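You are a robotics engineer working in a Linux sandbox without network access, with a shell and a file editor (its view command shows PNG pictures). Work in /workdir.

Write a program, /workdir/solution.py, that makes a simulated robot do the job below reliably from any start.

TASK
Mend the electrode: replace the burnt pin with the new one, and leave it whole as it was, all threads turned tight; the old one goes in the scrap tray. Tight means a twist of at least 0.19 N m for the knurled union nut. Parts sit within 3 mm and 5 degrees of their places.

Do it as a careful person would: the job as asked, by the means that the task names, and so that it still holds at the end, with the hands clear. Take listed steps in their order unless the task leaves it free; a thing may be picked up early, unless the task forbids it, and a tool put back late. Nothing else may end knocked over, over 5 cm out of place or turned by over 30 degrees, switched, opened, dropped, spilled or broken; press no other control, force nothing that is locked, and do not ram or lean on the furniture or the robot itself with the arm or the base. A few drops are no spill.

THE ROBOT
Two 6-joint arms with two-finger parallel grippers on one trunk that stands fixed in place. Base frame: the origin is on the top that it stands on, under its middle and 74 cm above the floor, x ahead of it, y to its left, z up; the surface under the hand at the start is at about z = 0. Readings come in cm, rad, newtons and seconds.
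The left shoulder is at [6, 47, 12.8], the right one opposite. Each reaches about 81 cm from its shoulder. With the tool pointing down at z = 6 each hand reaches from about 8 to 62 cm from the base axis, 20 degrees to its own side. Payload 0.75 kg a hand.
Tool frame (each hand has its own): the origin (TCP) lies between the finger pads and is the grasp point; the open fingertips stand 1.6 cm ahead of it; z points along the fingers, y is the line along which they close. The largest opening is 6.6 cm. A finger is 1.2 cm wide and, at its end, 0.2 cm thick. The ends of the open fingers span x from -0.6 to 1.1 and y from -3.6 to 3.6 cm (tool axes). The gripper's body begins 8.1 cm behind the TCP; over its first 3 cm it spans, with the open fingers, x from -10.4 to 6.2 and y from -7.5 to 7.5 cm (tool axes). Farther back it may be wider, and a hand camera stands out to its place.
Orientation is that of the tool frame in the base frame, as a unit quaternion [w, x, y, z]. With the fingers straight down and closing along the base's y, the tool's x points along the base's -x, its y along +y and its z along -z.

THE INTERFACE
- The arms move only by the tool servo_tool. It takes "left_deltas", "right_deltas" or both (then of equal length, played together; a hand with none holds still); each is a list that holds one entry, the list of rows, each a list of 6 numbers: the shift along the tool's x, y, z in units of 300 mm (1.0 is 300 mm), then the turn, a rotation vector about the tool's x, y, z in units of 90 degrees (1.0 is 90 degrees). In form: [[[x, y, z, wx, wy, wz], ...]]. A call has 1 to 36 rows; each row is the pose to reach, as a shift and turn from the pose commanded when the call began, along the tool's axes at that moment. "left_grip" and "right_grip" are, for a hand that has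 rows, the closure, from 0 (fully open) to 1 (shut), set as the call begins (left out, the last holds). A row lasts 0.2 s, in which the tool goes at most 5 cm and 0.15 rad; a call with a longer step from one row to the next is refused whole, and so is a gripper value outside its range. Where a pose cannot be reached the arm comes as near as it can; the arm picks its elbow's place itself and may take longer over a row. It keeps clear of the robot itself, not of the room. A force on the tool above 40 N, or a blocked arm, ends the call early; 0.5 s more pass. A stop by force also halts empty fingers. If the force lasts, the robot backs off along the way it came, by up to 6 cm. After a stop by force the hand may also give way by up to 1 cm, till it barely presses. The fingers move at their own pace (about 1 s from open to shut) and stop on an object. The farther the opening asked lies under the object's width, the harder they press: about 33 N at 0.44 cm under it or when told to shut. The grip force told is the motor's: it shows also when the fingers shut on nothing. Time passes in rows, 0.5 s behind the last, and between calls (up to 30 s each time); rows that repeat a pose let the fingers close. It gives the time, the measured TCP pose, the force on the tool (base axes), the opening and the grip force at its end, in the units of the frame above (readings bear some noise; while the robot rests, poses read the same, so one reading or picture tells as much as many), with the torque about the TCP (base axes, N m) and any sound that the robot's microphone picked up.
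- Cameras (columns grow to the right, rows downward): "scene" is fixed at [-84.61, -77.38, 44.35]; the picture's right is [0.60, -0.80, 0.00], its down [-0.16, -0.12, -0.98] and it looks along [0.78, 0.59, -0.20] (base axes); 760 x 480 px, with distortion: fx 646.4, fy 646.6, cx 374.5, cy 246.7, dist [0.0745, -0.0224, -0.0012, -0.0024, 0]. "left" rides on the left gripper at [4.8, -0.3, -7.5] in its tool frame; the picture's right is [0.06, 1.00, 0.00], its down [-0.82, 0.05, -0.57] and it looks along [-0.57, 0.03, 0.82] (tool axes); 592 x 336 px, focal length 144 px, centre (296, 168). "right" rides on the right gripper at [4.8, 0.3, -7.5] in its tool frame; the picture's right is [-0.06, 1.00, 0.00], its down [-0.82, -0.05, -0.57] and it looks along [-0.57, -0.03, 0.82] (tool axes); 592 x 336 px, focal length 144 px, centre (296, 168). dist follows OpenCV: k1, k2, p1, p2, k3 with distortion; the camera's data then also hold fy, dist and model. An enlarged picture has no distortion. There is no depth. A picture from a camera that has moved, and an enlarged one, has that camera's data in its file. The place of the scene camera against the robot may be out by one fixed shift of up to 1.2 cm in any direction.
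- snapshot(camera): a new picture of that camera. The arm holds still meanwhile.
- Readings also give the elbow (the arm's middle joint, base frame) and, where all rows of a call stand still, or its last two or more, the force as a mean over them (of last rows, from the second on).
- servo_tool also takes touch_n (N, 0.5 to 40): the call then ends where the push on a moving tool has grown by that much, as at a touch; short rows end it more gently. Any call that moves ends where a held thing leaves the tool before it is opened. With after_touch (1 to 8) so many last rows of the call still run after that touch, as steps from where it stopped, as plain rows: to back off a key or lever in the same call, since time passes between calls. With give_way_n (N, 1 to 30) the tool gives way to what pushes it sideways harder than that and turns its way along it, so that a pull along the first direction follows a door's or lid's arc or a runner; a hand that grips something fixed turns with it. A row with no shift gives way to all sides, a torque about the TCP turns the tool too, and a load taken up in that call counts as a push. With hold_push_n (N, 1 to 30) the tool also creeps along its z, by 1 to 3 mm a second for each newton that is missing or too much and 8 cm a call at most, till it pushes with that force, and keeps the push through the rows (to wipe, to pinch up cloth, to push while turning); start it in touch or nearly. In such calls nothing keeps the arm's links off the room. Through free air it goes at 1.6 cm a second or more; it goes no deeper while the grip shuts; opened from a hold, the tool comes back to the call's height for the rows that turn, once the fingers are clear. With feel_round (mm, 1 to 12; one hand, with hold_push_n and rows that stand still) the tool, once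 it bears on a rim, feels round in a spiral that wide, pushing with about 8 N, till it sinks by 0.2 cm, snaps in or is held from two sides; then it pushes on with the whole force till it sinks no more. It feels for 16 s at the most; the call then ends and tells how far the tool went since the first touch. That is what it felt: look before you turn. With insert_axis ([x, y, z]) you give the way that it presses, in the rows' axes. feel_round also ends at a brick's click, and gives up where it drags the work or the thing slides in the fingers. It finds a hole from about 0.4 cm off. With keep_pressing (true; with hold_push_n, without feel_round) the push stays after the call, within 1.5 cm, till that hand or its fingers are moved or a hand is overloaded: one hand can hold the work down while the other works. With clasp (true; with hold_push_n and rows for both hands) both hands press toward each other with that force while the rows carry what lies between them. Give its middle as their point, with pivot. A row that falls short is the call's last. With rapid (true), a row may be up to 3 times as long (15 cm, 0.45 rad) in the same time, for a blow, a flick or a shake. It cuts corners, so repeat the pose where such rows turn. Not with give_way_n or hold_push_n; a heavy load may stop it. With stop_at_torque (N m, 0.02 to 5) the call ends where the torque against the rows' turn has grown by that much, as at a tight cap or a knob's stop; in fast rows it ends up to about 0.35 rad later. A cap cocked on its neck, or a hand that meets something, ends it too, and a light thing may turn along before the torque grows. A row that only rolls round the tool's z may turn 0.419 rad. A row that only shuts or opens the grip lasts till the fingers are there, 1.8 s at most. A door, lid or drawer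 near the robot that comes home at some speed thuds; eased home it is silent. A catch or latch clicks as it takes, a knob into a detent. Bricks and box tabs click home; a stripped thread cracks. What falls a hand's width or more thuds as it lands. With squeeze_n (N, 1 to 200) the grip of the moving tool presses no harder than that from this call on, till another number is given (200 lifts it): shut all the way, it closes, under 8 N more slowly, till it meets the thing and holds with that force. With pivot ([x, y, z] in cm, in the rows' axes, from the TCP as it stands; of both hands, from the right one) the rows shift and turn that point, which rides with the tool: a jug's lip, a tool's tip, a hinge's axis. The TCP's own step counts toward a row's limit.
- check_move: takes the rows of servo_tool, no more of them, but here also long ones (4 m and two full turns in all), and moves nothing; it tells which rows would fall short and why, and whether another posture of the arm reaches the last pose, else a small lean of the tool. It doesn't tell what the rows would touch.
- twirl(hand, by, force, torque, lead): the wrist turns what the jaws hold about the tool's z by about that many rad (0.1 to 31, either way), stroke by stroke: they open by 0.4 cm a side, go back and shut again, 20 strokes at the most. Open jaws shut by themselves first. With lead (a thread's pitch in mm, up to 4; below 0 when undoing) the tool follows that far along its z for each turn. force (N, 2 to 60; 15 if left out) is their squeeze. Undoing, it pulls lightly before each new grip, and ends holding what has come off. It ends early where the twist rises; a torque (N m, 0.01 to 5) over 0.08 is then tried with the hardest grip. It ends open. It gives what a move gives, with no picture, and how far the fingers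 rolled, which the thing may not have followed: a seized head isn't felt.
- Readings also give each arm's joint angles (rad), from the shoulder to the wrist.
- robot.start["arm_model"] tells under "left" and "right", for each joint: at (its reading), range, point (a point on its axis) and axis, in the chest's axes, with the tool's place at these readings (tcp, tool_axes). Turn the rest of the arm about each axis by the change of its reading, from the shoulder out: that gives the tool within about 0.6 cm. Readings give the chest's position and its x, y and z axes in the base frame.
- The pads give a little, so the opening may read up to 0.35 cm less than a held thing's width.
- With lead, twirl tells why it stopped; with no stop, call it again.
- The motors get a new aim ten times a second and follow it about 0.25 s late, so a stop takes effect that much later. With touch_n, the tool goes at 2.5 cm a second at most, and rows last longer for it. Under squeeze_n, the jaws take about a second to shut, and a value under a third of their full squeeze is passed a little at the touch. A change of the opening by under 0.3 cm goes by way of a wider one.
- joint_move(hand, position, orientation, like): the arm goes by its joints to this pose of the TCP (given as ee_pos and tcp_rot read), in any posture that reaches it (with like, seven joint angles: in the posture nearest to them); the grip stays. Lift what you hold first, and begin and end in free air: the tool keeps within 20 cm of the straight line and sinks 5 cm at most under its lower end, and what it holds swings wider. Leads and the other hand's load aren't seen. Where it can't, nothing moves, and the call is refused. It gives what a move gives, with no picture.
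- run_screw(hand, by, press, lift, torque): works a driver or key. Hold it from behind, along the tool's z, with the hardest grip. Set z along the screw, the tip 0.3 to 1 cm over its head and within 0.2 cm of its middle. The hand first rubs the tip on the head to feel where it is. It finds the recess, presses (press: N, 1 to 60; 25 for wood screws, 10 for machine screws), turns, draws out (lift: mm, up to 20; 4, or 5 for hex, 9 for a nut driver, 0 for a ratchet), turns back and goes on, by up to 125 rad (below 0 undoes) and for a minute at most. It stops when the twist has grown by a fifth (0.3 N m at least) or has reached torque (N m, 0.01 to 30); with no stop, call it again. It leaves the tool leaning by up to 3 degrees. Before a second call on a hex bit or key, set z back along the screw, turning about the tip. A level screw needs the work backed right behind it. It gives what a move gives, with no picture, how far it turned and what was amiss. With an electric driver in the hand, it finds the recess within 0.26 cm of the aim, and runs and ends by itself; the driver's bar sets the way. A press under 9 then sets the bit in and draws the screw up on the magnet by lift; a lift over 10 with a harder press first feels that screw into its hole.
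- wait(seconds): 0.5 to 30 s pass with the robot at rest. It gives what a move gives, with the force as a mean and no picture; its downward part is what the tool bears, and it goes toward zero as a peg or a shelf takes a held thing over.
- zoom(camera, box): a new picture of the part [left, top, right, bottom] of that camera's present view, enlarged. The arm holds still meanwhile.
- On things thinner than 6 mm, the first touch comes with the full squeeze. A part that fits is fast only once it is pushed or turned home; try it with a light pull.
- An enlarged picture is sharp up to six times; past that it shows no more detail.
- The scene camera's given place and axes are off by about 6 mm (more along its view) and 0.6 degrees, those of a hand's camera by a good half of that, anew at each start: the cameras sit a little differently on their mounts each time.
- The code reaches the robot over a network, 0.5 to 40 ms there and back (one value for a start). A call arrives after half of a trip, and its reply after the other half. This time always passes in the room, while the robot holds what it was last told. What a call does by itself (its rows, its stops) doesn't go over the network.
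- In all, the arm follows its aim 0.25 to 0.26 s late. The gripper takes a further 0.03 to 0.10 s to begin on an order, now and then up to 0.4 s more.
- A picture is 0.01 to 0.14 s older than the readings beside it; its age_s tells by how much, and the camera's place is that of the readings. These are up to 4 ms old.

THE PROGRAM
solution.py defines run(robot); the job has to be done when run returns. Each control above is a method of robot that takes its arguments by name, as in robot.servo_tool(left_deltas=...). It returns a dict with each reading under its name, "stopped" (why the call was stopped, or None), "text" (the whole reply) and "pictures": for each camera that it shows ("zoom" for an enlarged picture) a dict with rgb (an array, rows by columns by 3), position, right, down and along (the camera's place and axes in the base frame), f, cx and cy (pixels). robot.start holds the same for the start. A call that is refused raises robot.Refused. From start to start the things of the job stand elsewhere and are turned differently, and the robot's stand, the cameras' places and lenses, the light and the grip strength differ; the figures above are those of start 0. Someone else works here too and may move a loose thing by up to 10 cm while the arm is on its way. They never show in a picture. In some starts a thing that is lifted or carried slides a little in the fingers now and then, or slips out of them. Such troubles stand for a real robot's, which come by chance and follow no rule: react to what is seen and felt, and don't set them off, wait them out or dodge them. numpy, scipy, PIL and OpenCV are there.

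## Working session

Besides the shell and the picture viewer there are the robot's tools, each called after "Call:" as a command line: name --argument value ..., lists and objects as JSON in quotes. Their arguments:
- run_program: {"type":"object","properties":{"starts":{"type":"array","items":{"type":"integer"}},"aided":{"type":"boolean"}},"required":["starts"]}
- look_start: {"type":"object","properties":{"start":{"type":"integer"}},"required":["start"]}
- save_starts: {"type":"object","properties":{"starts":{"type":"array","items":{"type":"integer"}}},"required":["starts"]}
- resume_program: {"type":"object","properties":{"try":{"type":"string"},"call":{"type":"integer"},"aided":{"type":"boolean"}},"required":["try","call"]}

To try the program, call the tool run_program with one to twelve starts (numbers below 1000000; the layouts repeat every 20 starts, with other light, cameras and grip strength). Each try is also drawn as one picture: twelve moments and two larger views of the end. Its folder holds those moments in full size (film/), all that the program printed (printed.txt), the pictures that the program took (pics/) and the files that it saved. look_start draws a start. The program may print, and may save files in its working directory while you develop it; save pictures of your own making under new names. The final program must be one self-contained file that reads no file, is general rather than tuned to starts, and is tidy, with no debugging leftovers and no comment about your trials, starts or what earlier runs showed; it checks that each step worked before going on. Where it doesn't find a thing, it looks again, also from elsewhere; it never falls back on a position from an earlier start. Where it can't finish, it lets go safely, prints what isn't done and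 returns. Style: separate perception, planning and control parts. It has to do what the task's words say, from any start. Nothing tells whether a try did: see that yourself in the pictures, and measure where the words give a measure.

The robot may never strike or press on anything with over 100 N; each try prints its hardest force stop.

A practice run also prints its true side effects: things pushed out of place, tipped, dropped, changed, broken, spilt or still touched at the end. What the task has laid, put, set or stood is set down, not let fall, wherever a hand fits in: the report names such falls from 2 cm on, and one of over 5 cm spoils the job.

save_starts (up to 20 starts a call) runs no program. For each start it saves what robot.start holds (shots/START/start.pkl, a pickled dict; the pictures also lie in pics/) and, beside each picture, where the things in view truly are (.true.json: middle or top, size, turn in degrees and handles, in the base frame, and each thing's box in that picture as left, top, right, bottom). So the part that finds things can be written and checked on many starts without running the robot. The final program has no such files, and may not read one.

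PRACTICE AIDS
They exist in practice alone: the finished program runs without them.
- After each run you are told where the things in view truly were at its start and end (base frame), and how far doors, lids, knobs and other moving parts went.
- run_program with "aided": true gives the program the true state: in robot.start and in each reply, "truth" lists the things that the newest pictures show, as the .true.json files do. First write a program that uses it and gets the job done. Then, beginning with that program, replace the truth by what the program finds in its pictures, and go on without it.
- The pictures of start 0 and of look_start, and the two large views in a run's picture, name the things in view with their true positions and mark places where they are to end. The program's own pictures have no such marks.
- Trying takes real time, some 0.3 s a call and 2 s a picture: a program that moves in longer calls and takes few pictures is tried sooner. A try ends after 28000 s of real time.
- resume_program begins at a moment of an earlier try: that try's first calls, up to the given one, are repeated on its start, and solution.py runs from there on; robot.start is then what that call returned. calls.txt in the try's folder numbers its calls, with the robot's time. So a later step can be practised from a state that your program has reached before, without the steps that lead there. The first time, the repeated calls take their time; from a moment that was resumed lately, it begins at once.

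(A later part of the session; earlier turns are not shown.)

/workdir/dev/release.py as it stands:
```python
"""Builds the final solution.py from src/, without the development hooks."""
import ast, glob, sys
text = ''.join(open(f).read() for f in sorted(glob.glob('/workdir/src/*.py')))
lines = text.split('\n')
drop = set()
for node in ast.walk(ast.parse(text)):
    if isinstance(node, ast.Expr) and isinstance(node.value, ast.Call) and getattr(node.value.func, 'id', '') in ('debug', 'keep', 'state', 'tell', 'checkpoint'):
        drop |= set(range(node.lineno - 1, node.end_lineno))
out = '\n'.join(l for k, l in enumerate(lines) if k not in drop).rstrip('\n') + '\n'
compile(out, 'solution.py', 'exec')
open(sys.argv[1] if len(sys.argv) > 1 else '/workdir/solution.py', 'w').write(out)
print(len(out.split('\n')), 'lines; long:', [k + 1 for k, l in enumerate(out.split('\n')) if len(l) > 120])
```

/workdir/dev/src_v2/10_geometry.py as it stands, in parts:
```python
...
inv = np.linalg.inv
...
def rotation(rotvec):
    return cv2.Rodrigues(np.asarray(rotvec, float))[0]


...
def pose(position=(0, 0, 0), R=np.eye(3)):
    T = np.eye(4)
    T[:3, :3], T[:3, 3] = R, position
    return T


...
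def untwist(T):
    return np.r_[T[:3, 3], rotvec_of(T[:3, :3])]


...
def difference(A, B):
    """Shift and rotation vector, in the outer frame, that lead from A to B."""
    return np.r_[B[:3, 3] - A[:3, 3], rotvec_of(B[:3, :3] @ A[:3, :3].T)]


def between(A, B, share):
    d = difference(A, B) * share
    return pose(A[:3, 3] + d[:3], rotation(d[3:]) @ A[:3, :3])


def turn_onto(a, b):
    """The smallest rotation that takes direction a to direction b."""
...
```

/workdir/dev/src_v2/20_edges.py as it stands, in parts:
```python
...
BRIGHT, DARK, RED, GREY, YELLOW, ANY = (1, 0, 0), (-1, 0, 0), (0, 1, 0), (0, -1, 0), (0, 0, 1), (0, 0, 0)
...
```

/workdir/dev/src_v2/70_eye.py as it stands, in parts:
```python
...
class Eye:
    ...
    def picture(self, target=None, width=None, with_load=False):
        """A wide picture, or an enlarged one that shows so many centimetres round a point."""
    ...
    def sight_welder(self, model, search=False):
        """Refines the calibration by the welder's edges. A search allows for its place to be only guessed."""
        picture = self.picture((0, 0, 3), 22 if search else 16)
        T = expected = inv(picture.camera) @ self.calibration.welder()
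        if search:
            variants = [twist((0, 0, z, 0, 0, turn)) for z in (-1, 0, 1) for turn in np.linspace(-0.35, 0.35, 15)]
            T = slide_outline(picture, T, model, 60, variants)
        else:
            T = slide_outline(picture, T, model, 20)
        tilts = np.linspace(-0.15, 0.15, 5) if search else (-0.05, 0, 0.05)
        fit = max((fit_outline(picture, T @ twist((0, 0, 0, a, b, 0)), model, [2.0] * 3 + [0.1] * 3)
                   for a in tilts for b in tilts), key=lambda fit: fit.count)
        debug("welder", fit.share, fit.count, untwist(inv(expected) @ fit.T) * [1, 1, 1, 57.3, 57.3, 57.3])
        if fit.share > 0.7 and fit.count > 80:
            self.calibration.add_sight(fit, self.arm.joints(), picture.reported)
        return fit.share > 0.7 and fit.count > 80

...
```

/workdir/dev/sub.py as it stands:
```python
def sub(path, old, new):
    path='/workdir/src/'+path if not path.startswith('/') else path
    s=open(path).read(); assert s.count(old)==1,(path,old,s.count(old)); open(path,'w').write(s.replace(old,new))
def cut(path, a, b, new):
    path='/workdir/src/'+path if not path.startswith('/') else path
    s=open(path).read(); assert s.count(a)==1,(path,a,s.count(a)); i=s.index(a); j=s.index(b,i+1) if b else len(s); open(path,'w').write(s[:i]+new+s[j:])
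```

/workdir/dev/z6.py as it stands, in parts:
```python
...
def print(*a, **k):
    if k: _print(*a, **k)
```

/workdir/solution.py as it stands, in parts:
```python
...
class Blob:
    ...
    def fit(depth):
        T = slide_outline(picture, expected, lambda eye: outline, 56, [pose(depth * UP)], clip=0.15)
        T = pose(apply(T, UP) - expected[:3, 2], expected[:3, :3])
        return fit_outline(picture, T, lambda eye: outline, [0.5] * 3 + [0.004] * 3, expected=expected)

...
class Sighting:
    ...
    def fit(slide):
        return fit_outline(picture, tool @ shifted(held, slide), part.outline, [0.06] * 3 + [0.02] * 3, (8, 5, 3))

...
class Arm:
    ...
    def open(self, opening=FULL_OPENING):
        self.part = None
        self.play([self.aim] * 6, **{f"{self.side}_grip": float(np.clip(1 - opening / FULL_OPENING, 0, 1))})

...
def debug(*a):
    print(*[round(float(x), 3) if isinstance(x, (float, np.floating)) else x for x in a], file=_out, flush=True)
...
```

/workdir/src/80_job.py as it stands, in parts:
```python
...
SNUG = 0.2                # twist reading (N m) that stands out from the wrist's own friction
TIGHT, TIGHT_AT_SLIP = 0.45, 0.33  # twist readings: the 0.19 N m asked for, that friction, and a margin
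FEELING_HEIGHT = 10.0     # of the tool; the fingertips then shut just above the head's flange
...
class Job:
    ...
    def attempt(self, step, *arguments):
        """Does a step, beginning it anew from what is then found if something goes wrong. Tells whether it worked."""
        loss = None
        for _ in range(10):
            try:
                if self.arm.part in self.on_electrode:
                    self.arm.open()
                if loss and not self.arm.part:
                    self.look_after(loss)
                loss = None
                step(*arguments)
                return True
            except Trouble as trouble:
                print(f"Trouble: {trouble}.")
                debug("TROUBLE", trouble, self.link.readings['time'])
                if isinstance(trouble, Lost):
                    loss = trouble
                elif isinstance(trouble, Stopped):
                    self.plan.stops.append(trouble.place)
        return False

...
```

```bash
cd /workdir && python3 - <<'E'
exec(open('dev/sub.py').read())
sub('80_job.py','0.45, 0.33  #','0.45, 0.36  #')
sub('80_job.py','''            except Trouble as trouble:
                print(f"Trouble''','''            except (Trouble, ValueError, cv2.error) as trouble:  # the latter two: a picture that fits nothing
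                print(f"Trouble''')
E
python3 dev/release.py; python3 - <<'E'
import ast,re,collections
src=open('/workdir/solution.py').read(); t=ast.parse(src)
names=collections.Counter(re.findall(r'[A-Za-z_][A-Za-z_0-9]*',src))
for n in ast.walk(t):
    if isinstance(n,(ast.FunctionDef,ast.ClassDef)) and not n.name.startswith('__'):
        uses=sum(1 for m in ast.walk(t) if (isinstance(m,ast.Name) and m.id==n.name) or (isinstance(m,ast.Attribute) and m.attr==n.name))
        if not uses: print('unused',n.name)
for n in t.body:
    if isinstance(n,ast.Assign):
        for m in ast.walk(n):
            if isinstance(m,ast.Name) and isinstance(m.ctx,ast.Store) and names[m.id]<2: print('unused const',m.id)
for f in ast.walk(t):
    if isinstance(f,ast.FunctionDef):
        st={m.id for m in ast.walk(f) if isinstance(m,ast.Name) and isinstance(m.ctx,ast.Store)}|{a.arg for a in f.args.args}
        ld={m.id for m in ast.walk(f) if isinstance(m,ast.Name) and isinstance(m.ctx,ast.Load)}
        if st-ld-{'_','self'}: print(f.name,'unused local',st-ld-{'_','self'})
E
grep -n -i "debug\|checkpoint\|truth\|pickle\|open(\"\|keep(\|tell(\|trial\|start [0-9]" solution.py; python3 -m pyflakes solution.py 2>&1 | head
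```

```text
1971 lines; long: []
unused between
unused run
unused const YELLOW
sight_welder unused local {'expected'}
python3.13: No module named pyflakes
```

```bash
cd /workdir && cat src/20_edges.py src/30_models.py
```

```text
# --------------------------------------------------------------------------------------------------
# Perception: pictures, and fitting outlines to their edges
# --------------------------------------------------------------------------------------------------

# What the inside of an outline has more of than its outside: brightness, redness, yellowness.
BRIGHT, DARK, RED, GREY, YELLOW, ANY = (1, 0, 0), (-1, 0, 0), (0, 1, 0), (0, -1, 0), (0, 0, 1), (0, 0, 0)


class Picture:
    """A picture with its pinhole data. Reported is the camera's pose as the robot gives it; camera is
    its true pose in the bench frame, and table the tones of the bare table, once these are known."""

    def __init__(self, data):
        self.rgb = np.asarray(data["rgb"])[..., :3]
        self.height, self.width = self.rgb.shape[:2]
        self.f, self.centre = float(data["f"]), np.array([data["cx"], data["cy"]]) - 0.5
        u, _, v = np.linalg.svd(np.array([data["right"], data["down"], data["along"]], float).T)
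        self.reported = pose(data["position"], u @ v)
        log = np.log(cv2.GaussianBlur(self.rgb.astype(np.float32), (0, 0), 0.8) + 12)
        self.tones = np.dstack([log.mean(2), 2 * (log[..., 0] - log[..., 1]), log[..., 1] - log[..., 2]])
        self.masked = np.zeros((self.height, self.width), np.uint8)
        self.camera, self.table = self.reported, None

    def project(self, points):
        """Pixels of points given in the camera's frame."""
        return points[..., :2] / np.maximum(points[..., 2:], 0.1) * self.f + self.centre

    def rays(self, pixels):
        flat = (np.asarray(pixels, float) - self.centre) / self.f
        return np.concatenate([flat, np.ones_like(flat[..., :1])], -1)

    def on_level(self, pixels, height):
        """Where the pixels' rays meet a level plane."""
        rays = self.rays(pixels) @ self.camera[:3, :3].T
        return self.camera[:3, 3] + rays * (height - self.camera[2, 3]) / np.minimum(rays[..., 2:], -1e-3)

    def pixels_of(self, points):
        """Pixels of points given in the bench frame."""
        return self.project(apply(inv(self.camera), points))

    def sample(self, pixels, image=None):
        grid = np.asarray(pixels, np.float32)
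        return cv2.remap(self.tones if image is None else image, grid[..., 0], grid[..., 1],
                         cv2.INTER_LINEAR, borderMode=cv2.BORDER_REPLICATE)

    def shows(self, pixels):
        x, y = np.round(np.clip(pixels, -9, 9999)).astype(int).T
        inside = (x > 2) & (x < self.width - 3) & (y > 2) & (y < self.height - 3)
        inside[inside] = self.masked[y[inside], x[inside]] == 0
        return inside

    def enclosed(self, points):
        """The pixels that points, given in the camera's frame, enclose."""
        hull = cv2.convexHull(np.round(self.project(points)).astype(np.int32))
        return cv2.polylines(cv2.fillConvexPoly(np.zeros_like(self.masked), hull, 1), [hull], True, 1, 6)

    def mask(self, points):
        self.masked |= self.enclosed(points)


# An outline is an array of rows: point, tangent, outward direction, contrast (three numbers each).

def segment(a, b, outward, contrast, count):
    a, b = np.array(a, float), np.array(b, float)
    points = a + np.linspace(0.08, 0.92, count)[:, None] * (b - a)
    return np.c_[points, np.tile(np.r_[unit(b - a), outward, contrast], (count, 1))]


def circle(radius, z, contrast, count=40, centre=(0, 0)):
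    angle = (np.arange(count) + 0.5) * 2 * np.pi / count
    x, y, zero = np.cos(angle), np.sin(angle), np.zeros(count)
    return np.c_[radius * x + centre[0], radius * y + centre[1], zero + z, -y, x, zero, x, y, zero,
                 np.tile(contrast, (count, 1))]


def behind_cylinders(points, eye, cylinders):
    """Which points the upright cylinders (radius, foot, top) round the z axis hide from the eye."""
    hidden, way = np.zeros(len(points), bool), eye - points
    rise = np.where(np.abs(way[:, 2]) < 1e-6, 1e-6, way[:, 2])
    nearest = -(points[:, :2] * way[:, :2]).sum(1) / ((way[:, :2] ** 2).sum(1) + 1e-9)
    for radius, foot, top in cylinders:
        first, last = np.sort(np.clip((np.array([[foot], [top]]) - points[:, 2]) / rise, 0, 1), axis=0)
        closest = points[:, :2] + np.clip(nearest, first, last)[:, None] * way[:, :2]
        hidden |= (norm(closest, axis=1) < radius) & (last - first > 1e-4)
    return hidden


def behind_box(points, eye, low, high):
    way = eye - points + 1e-9
    a, b = (np.array(low) - points) / way, (np.array(high) - points) / way
    return np.maximum(np.minimum(a, b).max(1), 1e-4) < np.maximum(a, b).min(1)


def project_outline(picture, T, outline):
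    """Pixels and outward normals of an outline whose frame has the pose T in the camera's."""
    pixels, ahead, out = (picture.project(apply(T, outline[:, :3] + 0.01 * step))
                          for step in (0, outline[:, 3:6], outline[:, 6:9]))
    tangent = ahead - pixels
    normal = np.c_[-tangent[:, 1], tangent[:, 0]] / (norm(tangent, axis=1)[:, None] + 1e-12)
    return pixels, normal * np.where((normal * (out - pixels)).sum(1) < 0, -1, 1)[:, None]


def find_edges(picture, pixels, normals, contrast, reach):
    """The clearest edge of the right contrast within reach along each normal, and where there is one."""
    steps = np.arange(-reach - 2.0, reach + 3.0)
    across = pixels[:, None] + steps[None, :, None] * normals[:, None]
    tangent = np.c_[normals[:, 1], -normals[:, 0]][:, None]
    profile = sum(picture.sample(across + k * tangent) for k in (-1.5, 0, 1.5)) / 3
    slope = (profile[:, :-2] - profile[:, 2:]) / 2
    signed = np.abs(contrast).sum(1)[:, None] > 0
    strength = np.where(signed, (slope * contrast[:, None]).sum(2), norm(slope, axis=2))
    before, middle, after, steps = strength[:, :-2], strength[:, 1:-1], strength[:, 2:], steps[2:-2]
    merit = np.minimum(middle, 0.12) * np.exp(-0.5 * (steps / (0.7 * reach)) ** 2)
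    merit[(middle < before) | (middle <= after) | (middle < 0.015)] = 0
    best = (np.arange(len(pixels)), merit.argmax(1))
    bend = np.minimum(before[best] - 2 * middle[best] + after[best], -1e-6)
    offset = steps[best[1]] + np.clip(0.5 * (before[best] - after[best]) / bend, -0.5, 0.5)
    return pixels + offset[:, None] * normals, merit[best] > 0


def visible_outline(picture, T, model):
    outline = model(inv(T)[:3, 3])
    pixels, normals = project_outline(picture, T, outline)
    shown = picture.shows(pixels)
    return outline[shown], pixels[shown], normals[shown]


def slide_outline(picture, T, model, reach, variants=(np.eye(4),), clip=0.03):
    """Coarse search: turns the view of a model, in its variants, to where its outline meets most edges."""
    tones = cv2.GaussianBlur(picture.tones, (0, 0), 1.5) * np.float32(1 / 8)
    slopes = [np.pad(cv2.Sobel(tones, -1, dx, 1 - dx) * (picture.masked == 0)[..., None],
                     ((reach, reach), (reach, reach), (0, 0))) for dx in (1, 0)]
    best = (-np.inf, T)
    for variant in variants:
        outline, pixels, normals = visible_outline(picture, T @ variant, model)
        score = np.zeros((reach + 1, reach + 1))
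        for (x, y), normal, contrast in zip(np.round(pixels).astype(int), normals, outline[:, 9:]):
            window = np.s_[y:y + 2 * reach + 1:2, x:x + 2 * reach + 1:2]
            slope = slopes[0][window] * normal[0] + slopes[1][window] * normal[1]
            score += np.clip(-slope @ contrast if contrast.any() else norm(slope, axis=2) - 0.01, -clip, clip)
        if len(outline) and score.max() > best[0]:
            row, column = np.unravel_index(score.argmax(), score.shape)
            middle = pixels.mean(0)
            turn = turn_onto(picture.rays(middle), picture.rays(middle + 2 * np.array([column, row]) - reach))
            best = (score.max(), pose(R=turn) @ T @ variant)
    return best[1]


@dataclass
class Fit:
    """A model's pose in the camera's frame, how well the edges fix it, and the share of them found."""
    T: np.ndarray
    information: np.ndarray
    share: float
    count: int


def fit_outline(picture, T, model, spread, reaches=(10, 6, 4, 3), expected=None):
    """Fits a model's pose to the edges. It stays near the expected pose within the spread (cm, rad)."""
    expected = T if expected is None else expected
    prior, information, share, count = np.diag(np.asarray(spread, float) ** -2), np.zeros((6, 6)), 0.0, 0
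    for reach in reaches:
        outline, pixels, normals = visible_outline(picture, T, model)
        if len(outline) < 8:
            return Fit(T, np.zeros((6, 6)), 0.0, 0)
        edges, found = find_edges(picture, pixels, normals, outline[:, 9:], reach)
        points, edges, normals = outline[found, :3], edges[found], normals[found]
        for _ in range(4):
            seen = apply(T, points)
            miss = ((picture.project(seen) - edges) * normals).sum(1)
            pull = np.c_[normals, -(normals * seen[:, :2]).sum(1) / seen[:, 2]] * (picture.f / seen[:, 2:])
            pull = pull @ T[:3, :3]
            J = np.c_[pull, np.cross(points, pull)]
            weight = 1 / (1 + (miss / (0.25 * reach)) ** 2)
            information = J.T @ (J * weight[:, None])
            gradient = J.T @ (weight * miss) + prior @ untwist(inv(expected) @ T)
            T = T @ twist(-np.linalg.solve(information + prior, gradient))
        count = int((np.abs(miss) < np.maximum(1.0, 0.06 * picture.f / seen[:, 2])).sum())
        share = count / len(outline)
    return Fit(T, information, share, count)


# --------------------------------------------------------------------------------------------------
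# Perception: what the things look like
# --------------------------------------------------------------------------------------------------

def finger_outline(opening):
    """Both fingertips in the tool's frame."""
    rows = []
    for side in (-1, 1):
        near, far = (np.array([x, side * (opening / 2 - 0.02), 1.6]) for x in (0.86, -0.145))
        outer = near + (0, side * 0.16, 0)
        rows += [segment(near, far, (0, -side, 0), DARK, 10),
                 segment(far, far + (-0.72, side * 0.21, -2), (0, -side, 0), DARK, 12),
                 segment(outer, outer + (0.37, side * 0.94, -2), (1, 0, 0), DARK, 12)]
    return np.vstack(rows)


def finger_hulls(opening):
    """For each finger, points in the tool's frame that enclose it."""
    shape = np.array([[0.9, -0.05, 1.65], [-0.2, -0.05, 1.65], [0.9, 0.25, 1.65], [1.7, 2.6, -3.0],
                      [-1.9, 0.3, -3.0], [1.7, 9.0, -3.0], [-3.0, 0.3, -7.0], [0.0, 9.0, -7.0]])
    return [(shape + (0, opening / 2, 0)) * (1, side, 1) for side in (-1, 1)]


def top_outline(half, top, bevel, eye, contrast, count, near_sides):
    """The upper edges of a box with bevelled edges; those of the sides that face the eye only on request."""
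    rows = [np.zeros((0, 12))]
    for axis in (0, 1):
        for side in (-1, 1):
            outward, along = side * np.eye(3)[axis], np.eye(3)[1 - axis] * (half[1 - axis] - bevel)
            middle = outward * (half[axis] - bevel) + (0, 0, top - bevel)
            if near_sides or side * eye[axis] < half[axis]:
                rim = unit(np.cross(along, eye - middle))
                middle = middle + bevel * (rim * np.sign(rim @ outward) if side * eye[axis] < half[axis] else outward)
                rows.append(segment(middle - along, middle + along, outward, contrast, count))
    return np.vstack(rows)


def welder_outline(eye):
    plate = top_outline((4.2, 7.5), 1.0, 0.17, eye, BRIGHT, 24, True)
    block = top_outline((2.16, 4.45), 3.98, 0.07, eye, RED, 24, False)
    washers = np.vstack([circle(0.642, 4.07, GREY, 16, (0, y)) for y in (-3.19, 3.19)])
    way = eye - washers[:, :3]
    rows = np.vstack([plate, block, washers[(washers[:, 6:9] * way).sum(1) > -0.35 * way[:, 2]]])
    points = rows[:, :3]
    hidden = behind_cylinders(points, eye, [(1.6, 4, 7), (2.25, 6.7, 9.3), (1.3, 8, 9.7), (0.7, 9, 11.2)])
    hidden |= behind_box(points, eye, (-2.05, -4.35, 1.1), (2.05, 4.35, 3.9))
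    hidden |= behind_box(points, eye, (-1.5, -7.2, 1.8), (1.5, -4.6, 3.1))
    return rows[~hidden]


def assembled_outline(eye):
    nut, head = circle(2.044, 8.64, ANY), circle(1.198, 9.62, ANY, 32)
    rows = np.vstack([nut[nut[:, 6:9] @ eye < 0], head])
    return np.vstack([welder_outline(eye), rows[~behind_cylinders(rows[:, :3], eye, [(1.15, 8, 9.6), (0.7, 9, 11.2)])]])
```

```bash
cd /workdir && python3 - <<'E'
exec(open('dev/sub.py').read())
sub('10_geometry.py','''def between(A, B, share):
    d = difference(A, B) * share
    return pose(A[:3, 3] + d[:3], rotation(d[3:]) @ A[:3, :3])


''','')
sub('20_edges.py','BRIGHT, DARK, RED, GREY, YELLOW, ANY = (1, 0, 0), (-1, 0, 0), (0, 1, 0), (0, -1, 0), (0, 0, 1), (0, 0, 0)','BRIGHT, DARK, RED, GREY, ANY = (1, 0, 0), (-1, 0, 0), (0, 1, 0), (0, -1, 0), (0, 0, 0)')
sub('70_eye.py','T = expected = inv(picture.camera)','T = inv(picture.camera)')
sub('70_eye.py','''debug("welder", fit.share, fit.count, untwist(inv(expected) @ fit.T) * [1, 1, 1, 57.3, 57.3, 57.3])''','''debug("welder", fit.share, fit.count)''')
E
python3 dev/release.py && cp solution.py dev/release_v3.py && rm -rf dev/src_v3 && cp -r src dev/src_v3 && grep -c "between(" solution.py && grep -n "[^_]between(" solution.py; ls runs | sed 's/.*start//' | sort -n | uniq | awk '$1>=362 && $1<1000' | tr '\n' ' '; cat dev/res.py
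```

```text
1966 lines; long: []
4
import sys,glob,re
for d in sorted(glob.glob('/workdir/runs/%s_*'%sys.argv[1]), key=lambda s:int(s.split('start')[1])):
    print(d.split('/')[-1], '|', open(d+'/printed.txt').read().replace('Trouble: ','').replace('\n',' ')[-400:])
```

Call:
run_program --starts '[400,401,402,403,404,405,406,407,408,409]'

```text
start 400: the program ran to its end; ended at 849 s after 411 calls; force stops 0; side effects: none; picture: runs/066_start400/film.png
truly, at the start (base frame, cm): new pin middle [18.1, -18.8, 2.9], turned -79.0 degrees; electrode head middle [8.0, -10.0, 8.4], turned -90.0 degrees; knurled union nut middle [8.0, -10.0, 7.7], turned -90.0 degrees; burnt pin middle [8.0, -10.0, 8.4], turned -90.0 degrees; scrap tray top [8.5, 12.5, 0.4], turned -87.0 degrees; pin stand middle [7.5, -26.5, 1.0], turned -90.0 degrees; leaflet middle [33.1, -1.5, 13.3], turned -91.0 degrees
truly, at the end (base frame, cm): new pin middle [8.0, -10.0, 8.4], turned 180.0 degrees; electrode head middle [8.0, -10.0, 8.4], turned -72.0 degrees; knurled union nut middle [8.0, -10.0, 7.7], turned 27.0 degrees; burnt pin middle [7.7, 10.2, 1.1], turned 4.0 degrees; scrap tray top [8.5, 12.5, 0.4], turned -87.0 degrees; pin stand middle [7.5, -26.5, 1.0], turned -90.0 degrees; leaflet middle [33.1, -1.5, 13.3], turned -91.0 degrees; scrap tray middle [8.5, 12.5, 1.5], turned -87.0 degrees
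The union nut is tight: the wrist read 0.58 N m.
The electrode is mended.

start 401: the program ran to its end; ended at 841 s after 418 calls; force stops 0; side effects: none; picture: runs/066_start401/film.png
truly, at the start (base frame, cm): new pin middle [22.1, -18.8, 2.9], turned 74.0 degrees; electrode head middle [13.0, -5.0, 8.4], turned -90.0 degrees; knurled union nut middle [13.0, -5.0, 7.7], turned -90.0 degrees; burnt pin middle [13.0, -5.0, 8.4], turned -90.0 degrees; leaflet middle [45.1, 1.0, 13.3], turned -92.0 degrees; pin stand middle [12.5, -21.5, 1.0], turned -90.0 degrees; scrap tray middle [13.5, 17.5, 1.5], turned -87.0 degrees
truly, at the end (base frame, cm): new pin middle [13.0, -5.0, 8.4], turned 92.0 degrees; electrode head middle [13.0, -5.0, 8.4], turned -28.0 degrees; knurled union nut middle [13.0, -5.0, 7.7], turned 61.0 degrees; burnt pin middle [12.5, 15.4, 1.1], turned 1.0 degrees; scrap tray top [13.5, 17.5, 0.4], turned -87.0 degrees; pin stand middle [12.5, -21.5, 1.0], turned -90.0 degrees; scrap tray middle [13.5, 17.5, 1.5], turned -87.0 degrees; leaflet middle [45.1, 1.0, 13.3], turned -92.0 degrees
Trouble: the electrode head slipped out of the fingers.
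The union nut is tight: the wrist read 0.50 N m.
The electrode is mended.

start 402: the program ran to its end; ended at 746 s after 358 calls; force stops 0; side effects: none; picture: runs/066_start402/film.png
truly, at the start (base frame, cm): new pin middle [22.8, -8.3, 2.9], turned 165.0 degrees; electrode head middle [13.0, -10.0, 8.4], turned -90.0 degrees; knurled union nut middle [13.0, -10.0, 7.7], turned -90.0 degrees; burnt pin middle [13.0, -10.0, 8.4], turned -90.0 degrees; scrap tray top [13.5, 12.5, 0.4], turned -87.0 degrees; leaflet middle [40.8, -8.4, 13.3], turned -91.0 degrees; pin stand middle [12.5, -26.5, 1.0], turned -90.0 degrees
truly, at the end (base frame, cm): new pin middle [13.0, -10.0, 8.4], turned 180.0 degrees; electrode head middle [13.0, -10.0, 8.4], turned -93.0 degrees; knurled union nut middle [13.0, -10.0, 7.7], turned -119.0 degrees; burnt pin middle [13.9, 10.7, 1.1], turned 26.0 degrees; scrap tray top [13.5, 12.5, 0.4], turned -87.0 degrees; pin stand middle [12.5, -26.5, 1.0], turned -90.0 degrees; leaflet middle [40.8, -8.4, 13.3], turned -91.0 degrees; scrap tray middle [13.5, 12.5, 1.5], turned -87.0 degrees
The union nut is tight: the wrist read 0.56 N m.
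The electrode is mended.

start 403: the program ran to its end; ended at 806 s after 401 calls; force stops 0; side effects: none; picture: runs/066_start403/film.png
truly, at the start (base frame, cm): new pin middle [8.2, -33.5, 2.9], turned -41.0 degrees; electrode head middle [8.0, -10.0, 8.4], turned -90.0 degrees; knurled union nut middle [8.0, -10.0, 7.7], turned -90.0 degrees; burnt pin middle [8.0, -10.0, 8.4], turned -90.0 degrees; scrap tray top [8.5, 12.5, 0.4], turned -87.0 degrees; pin stand middle [7.5, -26.5, 1.0], turned -90.0 degrees; leaflet middle [42.8, 0.2, 13.3], turned -91.0 degrees
truly, at the end (base frame, cm): new pin middle [8.0, -10.0, 8.4], turned -33.0 degrees; electrode head middle [8.0, -10.0, 8.4], turned -40.0 degrees; knurled union nut middle [8.0, -10.0, 7.7], turned 47.0 degrees; burnt pin middle [7.6, 10.5, 1.1], turned 2.0 degrees; scrap tray top [8.5, 12.5, 0.4], turned -87.0 degrees; pin stand middle [7.5, -26.5, 1.0], turned -90.0 degrees; scrap tray middle [8.5, 12.5, 1.5], turned -87.0 degrees; leaflet middle [42.8, 0.2, 13.3], turned -91.0 degrees
The union nut is tight: the wrist read 0.53 N m.
The electrode is mended.

start 404: the program ran to its end; ended at 789 s after 378 calls; force stops 0; side effects: none; picture: runs/066_start404/film.png
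truly, at the start (base frame, cm): new pin middle [3.9, -26.7, 2.9], turned -141.0 degrees; electrode head middle [13.0, -10.0, 8.4], turned -90.0 degrees; knurled union nut middle [13.0, -10.0, 7.7], turned -90.0 degrees; burnt pin middle [13.0, -10.0, 8.4], turned -90.0 degrees; scrap tray top [13.5, 12.5, 0.4], turned -87.0 degrees; pin stand middle [12.5, -26.5, 1.0], turned -90.0 degrees; leaflet middle [44.4, -7.1, 13.3], turned -69.0 degrees
truly, at the end (base frame, cm): new pin middle [13.0, -10.0, 8.4], turned -158.0 degrees; electrode head middle [13.0, -10.0, 8.4], turned -29.0 degrees; knurled union nut middle [13.0, -10.0, 7.7], turned 56.0 degrees; burnt pin middle [13.4, 10.2, 1.1], turned 12.0 degrees; scrap tray top [13.5, 12.5, 0.4], turned -87.0 degrees; pin stand middle [12.5, -26.5, 1.0], turned -90.0 degrees; leaflet middle [44.4, -7.1, 13.3], turned -69.0 degrees; scrap tray middle [13.5, 12.5, 1.5], turned -87.0 degrees
The union nut is tight: the wrist read 0.58 N m.
The electrode is mended.

start 405: the program ran to its end; ended at 1224 s after 648 calls; force stops 0; side effects: none; picture: runs/066_start405/film.png
truly, at the start (base frame, cm): new pin middle [1.6, -22.3, 2.9], turned -176.0 degrees; electrode head middle [8.0, -10.0, 8.4], turned -90.0 degrees; knurled union nut middle [8.0, -10.0, 7.7], turned -90.0 degrees; burnt pin middle [8.0, -10.0, 8.4], turned -90.0 degrees; scrap tray top [8.5, 12.5, 0.4], turned -87.0 degrees; leaflet middle [38.1, -13.9, 13.3], turned -107.0 degrees; pin stand middle [7.5, -26.5, 1.0], turned -90.0 degrees
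truly, at the end (base frame, cm): new pin middle [8.0, -10.0, 8.4], turned 171.0 degrees; electrode head middle [8.0, -10.0, 8.4], turned 72.0 degrees; knurled union nut middle [8.0, -10.0, 7.7], turned 36.0 degrees; burnt pin middle [8.1, 10.7, 1.1], turned 23.0 degrees; scrap tray top [8.3, 13.6, 0.4], turned -84.0 degrees; pin stand middle [7.5, -26.5, 1.0], turned -90.0 degrees; leaflet middle [38.1, -13.9, 13.3], turned -107.0 degrees; scrap tray middle [8.3, 13.6, 1.5], turned -84.0 degrees
Trouble: the electrode head is no longer where it was.
Trouble: the place on the table is no longer free.
Trouble: the union nut slipped out of the fingers.
Trouble: the union nut slipped out of the fingers.
Trouble: the place on the table is no longer free.
The union nut is tight: the wrist read 0.64 N m.
The electrode is mended.

start 406: the program ran to its end; ended at 780 s after 379 calls; force stops 0; side effects: none; picture: runs/066_start406/film.png
truly, at the start (base frame, cm): new pin middle [21.6, -22.5, 2.9], turned -117.0 degrees; electrode head middle [13.0, -10.0, 8.4], turned -90.0 degrees; knurled union nut middle [13.0, -10.0, 7.7], turned -90.0 degrees; burnt pin middle [13.0, -10.0, 8.4], turned -90.0 degrees; scrap tray top [13.5, 12.5, 0.4], turned -87.0 degrees; pin stand middle [12.5, -26.5, 1.0], turned -90.0 degrees; leaflet middle [40.9, -10.7, 13.3], turned -84.0 degrees
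truly, at the end (base frame, cm): new pin middle [13.0, -10.0, 8.4], turned -93.0 degrees; electrode head middle [13.0, -10.0, 8.4], turned -120.0 degrees; knurled union nut middle [13.0, -10.0, 7.7], turned -116.0 degrees; burnt pin middle [13.5, 10.1, 1.1], turned 12.0 degrees; scrap tray top [13.5, 12.5, 0.4], turned -87.0 degrees; pin stand middle [12.5, -26.5, 1.0], turned -90.0 degrees; leaflet middle [40.9, -10.7, 13.3], turned -84.0 degrees; scrap tray middle [13.5, 12.5, 1.5], turned -87.0 degrees
Trouble: the electrode head slipped out of the fingers.
The union nut is tight: the wrist read 0.48 N m.
The electrode is mended.

start 407: the program ran to its end; ended at 883 s after 433 calls; force stops 0; side effects: none; picture: runs/066_start407/film.png
truly, at the start (base frame, cm): new pin middle [17.3, -19.6, 2.9], turned 48.0 degrees; electrode head middle [13.0, 0.0, 8.4], turned -90.0 degrees; knurled union nut middle [13.0, 0.0, 7.7], turned -90.0 degrees; burnt pin middle [13.0, 0.0, 8.4], turned -90.0 degrees; leaflet middle [37.9, -1.8, 13.3], turned -71.0 degrees; scrap tray middle [13.5, 22.5, 1.5], turned -87.0 degrees; pin stand middle [12.5, -16.5, 1.0], turned -90.0 degrees
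truly, at the end (base frame, cm): new pin middle [13.0, 0.0, 8.4], turned 64.0 degrees; electrode head middle [13.0, 0.0, 8.4], turned -61.0 degrees; knurled union nut middle [13.0, 0.0, 7.7], turned 52.0 degrees; burnt pin middle [12.9, 20.3, 1.1], turned 1.0 degrees; scrap tray top [13.5, 22.5, 0.4], turned -87.0 degrees; leaflet middle [37.9, -1.8, 13.3], turned -71.0 degrees; pin stand middle [12.5, -16.5, 1.0], turned -90.0 degrees; scrap tray middle [13.5, 22.5, 1.5], turned -87.0 degrees
The union nut is tight: the wrist read 0.50 N m.
The electrode is mended.

start 408: the program ran to its end; ended at 802 s after 389 calls; force stops 0; side effects: none; picture: runs/066_start408/film.png
truly, at the start (base frame, cm): new pin middle [11.5, -4.1, 2.9], turned 36.0 degrees; electrode head middle [23.0, -10.0, 8.4], turned -90.0 degrees; knurled union nut middle [23.0, -10.0, 7.7], turned -90.0 degrees; burnt pin middle [23.0, -10.0, 8.4], turned -90.0 degrees; scrap tray top [23.5, 12.5, 0.4], turned -87.0 degrees; leaflet middle [48.9, -14.7, 13.3], turned -105.0 degrees; scrap tray middle [23.5, 12.5, 1.5], turned -87.0 degrees; pin stand middle [22.5, -26.5, 1.0], turned -90.0 degrees
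truly, at the end (base frame, cm): new pin middle [23.0, -10.0, 8.4], turned 16.0 degrees; electrode head middle [23.0, -10.0, 8.4], turned -44.0 degrees; knurled union nut middle [23.0, -10.0, 7.7], turned 49.0 degrees; burnt pin middle [22.6, 10.2, 1.1], turned -14.0 degrees; scrap tray top [23.5, 12.5, 0.4], turned -87.0 degrees; pin stand middle [22.5, -26.5, 1.0], turned -90.0 degrees; leaflet middle [48.9, -14.7, 13.3], turned -105.0 degrees; scrap tray middle [23.5, 12.5, 1.5], turned -87.0 degrees
The union nut is tight: the wrist read 0.61 N m.
The electrode is mended.

start 409: the program ran to its end; ended at 804 s after 401 calls; force stops 0; side effects: none; picture: runs/066_start409/film.png
truly, at the start (base frame, cm): new pin middle [7.5, -16.7, 2.9], turned -116.0 degrees; electrode head middle [23.0, -10.0, 8.4], turned -90.0 degrees; knurled union nut middle [23.0, -10.0, 7.7], turned -90.0 degrees; burnt pin middle [23.0, -10.0, 8.4], turned -90.0 degrees; scrap tray top [23.5, 12.5, 0.4], turned -87.0 degrees; pin stand middle [22.5, -26.5, 1.0], turned -90.0 degrees; leaflet middle [56.0, -1.8, 13.3], turned -91.0 degrees
truly, at the end (base frame, cm): new pin middle [23.0, -10.0, 8.4], turned -135.0 degrees; electrode head middle [23.0, -10.0, 8.4], turned -67.0 degrees; knurled union nut middle [23.0, -10.0, 7.7], turned 49.0 degrees; burnt pin middle [22.7, 11.1, 1.1], turned -18.0 degrees; scrap tray top [23.5, 12.5, 0.4], turned -87.0 degrees; pin stand middle [22.5, -26.5, 1.0], turned -90.0 degrees; scrap tray middle [23.5, 12.5, 1.5], turned -87.0 degrees; leaflet middle [56.0, -1.8, 13.3], turned -91.0 degrees
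The union nut is tight: the wrist read 0.64 N m.
The electrode is mended.
```

View /workdir/runs/066_start405/film.png

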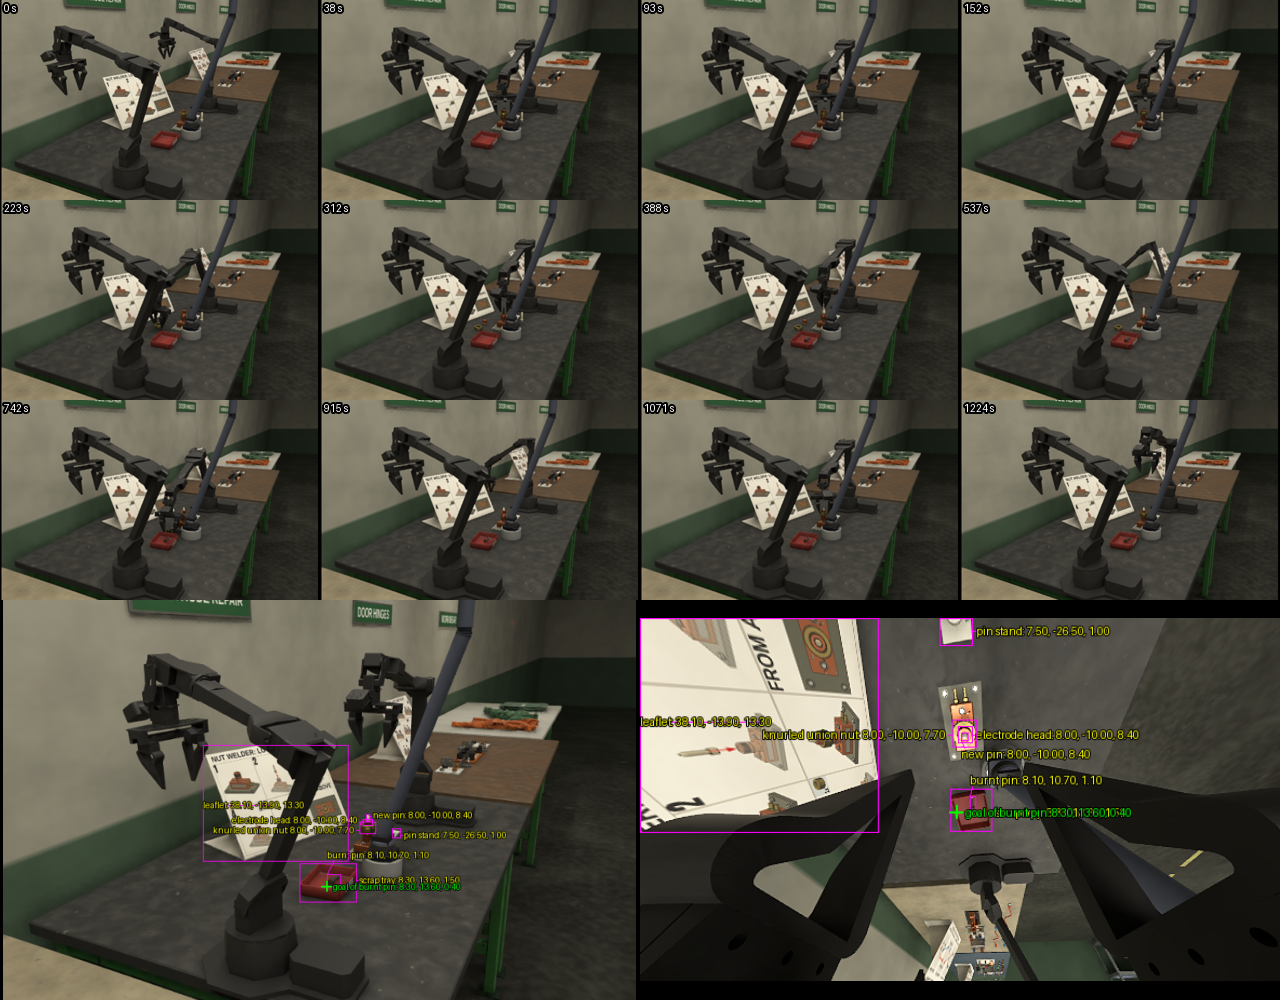

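```bash
cd /workdir; ls runs/066_start405 runs/066_start405/pics | head -20; ls runs/066_start405/pics | wc -l; head -5 runs/066_start405/calls.txt | cut -c1-200; grep -n -i "snapshot" runs/066_start405/calls.txt | awk '{print $1,$2,$3,$4}' | tr '\n' ';' | cut -c1-1500
```

```text
runs/066_start405:
calls.txt
film
film.png
pics
printed.txt
solution.py

runs/066_start405/pics:
000_left.json
000_left.png
000_right.json
000_right.png
000_scene.json
000_scene.png
004_zoom.json
004_zoom.png
005_right.json
005_right.png
007_right.json
256
1 1.6 s servo_tool
2 5.5 s servo_tool
3 5.5 s zoom
4 5.6 s snapshot
5 9.8 s servo_tool
4:4 5.6 s snapshot;6:6 9.8 s snapshot;10:10 12.7 s snapshot;13:13 15.8 s snapshot;18:18 22.0 s snapshot;86:86 214.6 s snapshot;90:90 218.3 s snapshot;99:99 235.4 s snapshot;121:121 273.7 s snapshot;125:125 277.3 s snapshot;134:134 294.3 s snapshot;139:139 298.4 s snapshot;156:156 331.4 s snapshot;162:162 344.0 s snapshot;165:165 347.4 s snapshot;169:169 350.2 s snapshot;201:201 407.4 s snapshot;205:205 408.9 s snapshot;213:213 418.7 s snapshot;217:217 420.9 s snapshot;220:220 423.4 s snapshot;222:222 425.4 s snapshot;224:224 429.2 s snapshot;226:226 434.0 s snapshot;228:228 438.7 s snapshot;230:230 444.9 s snapshot;246:246 484.1 s snapshot;250:250 489.1 s snapshot;255:255 496.1 s snapshot;258:258 498.8 s snapshot;261:261 500.7 s snapshot;265:265 505.4 s snapshot;275:275 525.1 s snapshot;279:279 526.4 s snapshot;295:295 550.8 s snapshot;299:299 557.1 s snapshot;308:308 575.9 s snapshot;312:312 577.1 s snapshot;346:346 647.4 s snapshot;350:350 648.5 s snapshot;371:371 682.6 s snapshot;375:375 684.0 s snapshot;396:396 719.0 s snapshot;400:400 720.9 s snapshot;416:416 750.5 s snapshot;420:420 754.4 s snapshot;428:428 770.8 s snapshot;432:432 771.9 s snapshot;452:452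 812.9 s snapshot;456:456 819.2 s snapshot;466:466 840.9 s snapshot;470:470 842.0 s snapshot;487:487 868.0 s snapshot;492:492 875.6 s snapshot;497:497 883.4 s snapshot;501:501 889.7 s snapshot;510:510 909.4 s snapshot;514:514 910.6 s snapshot;
```

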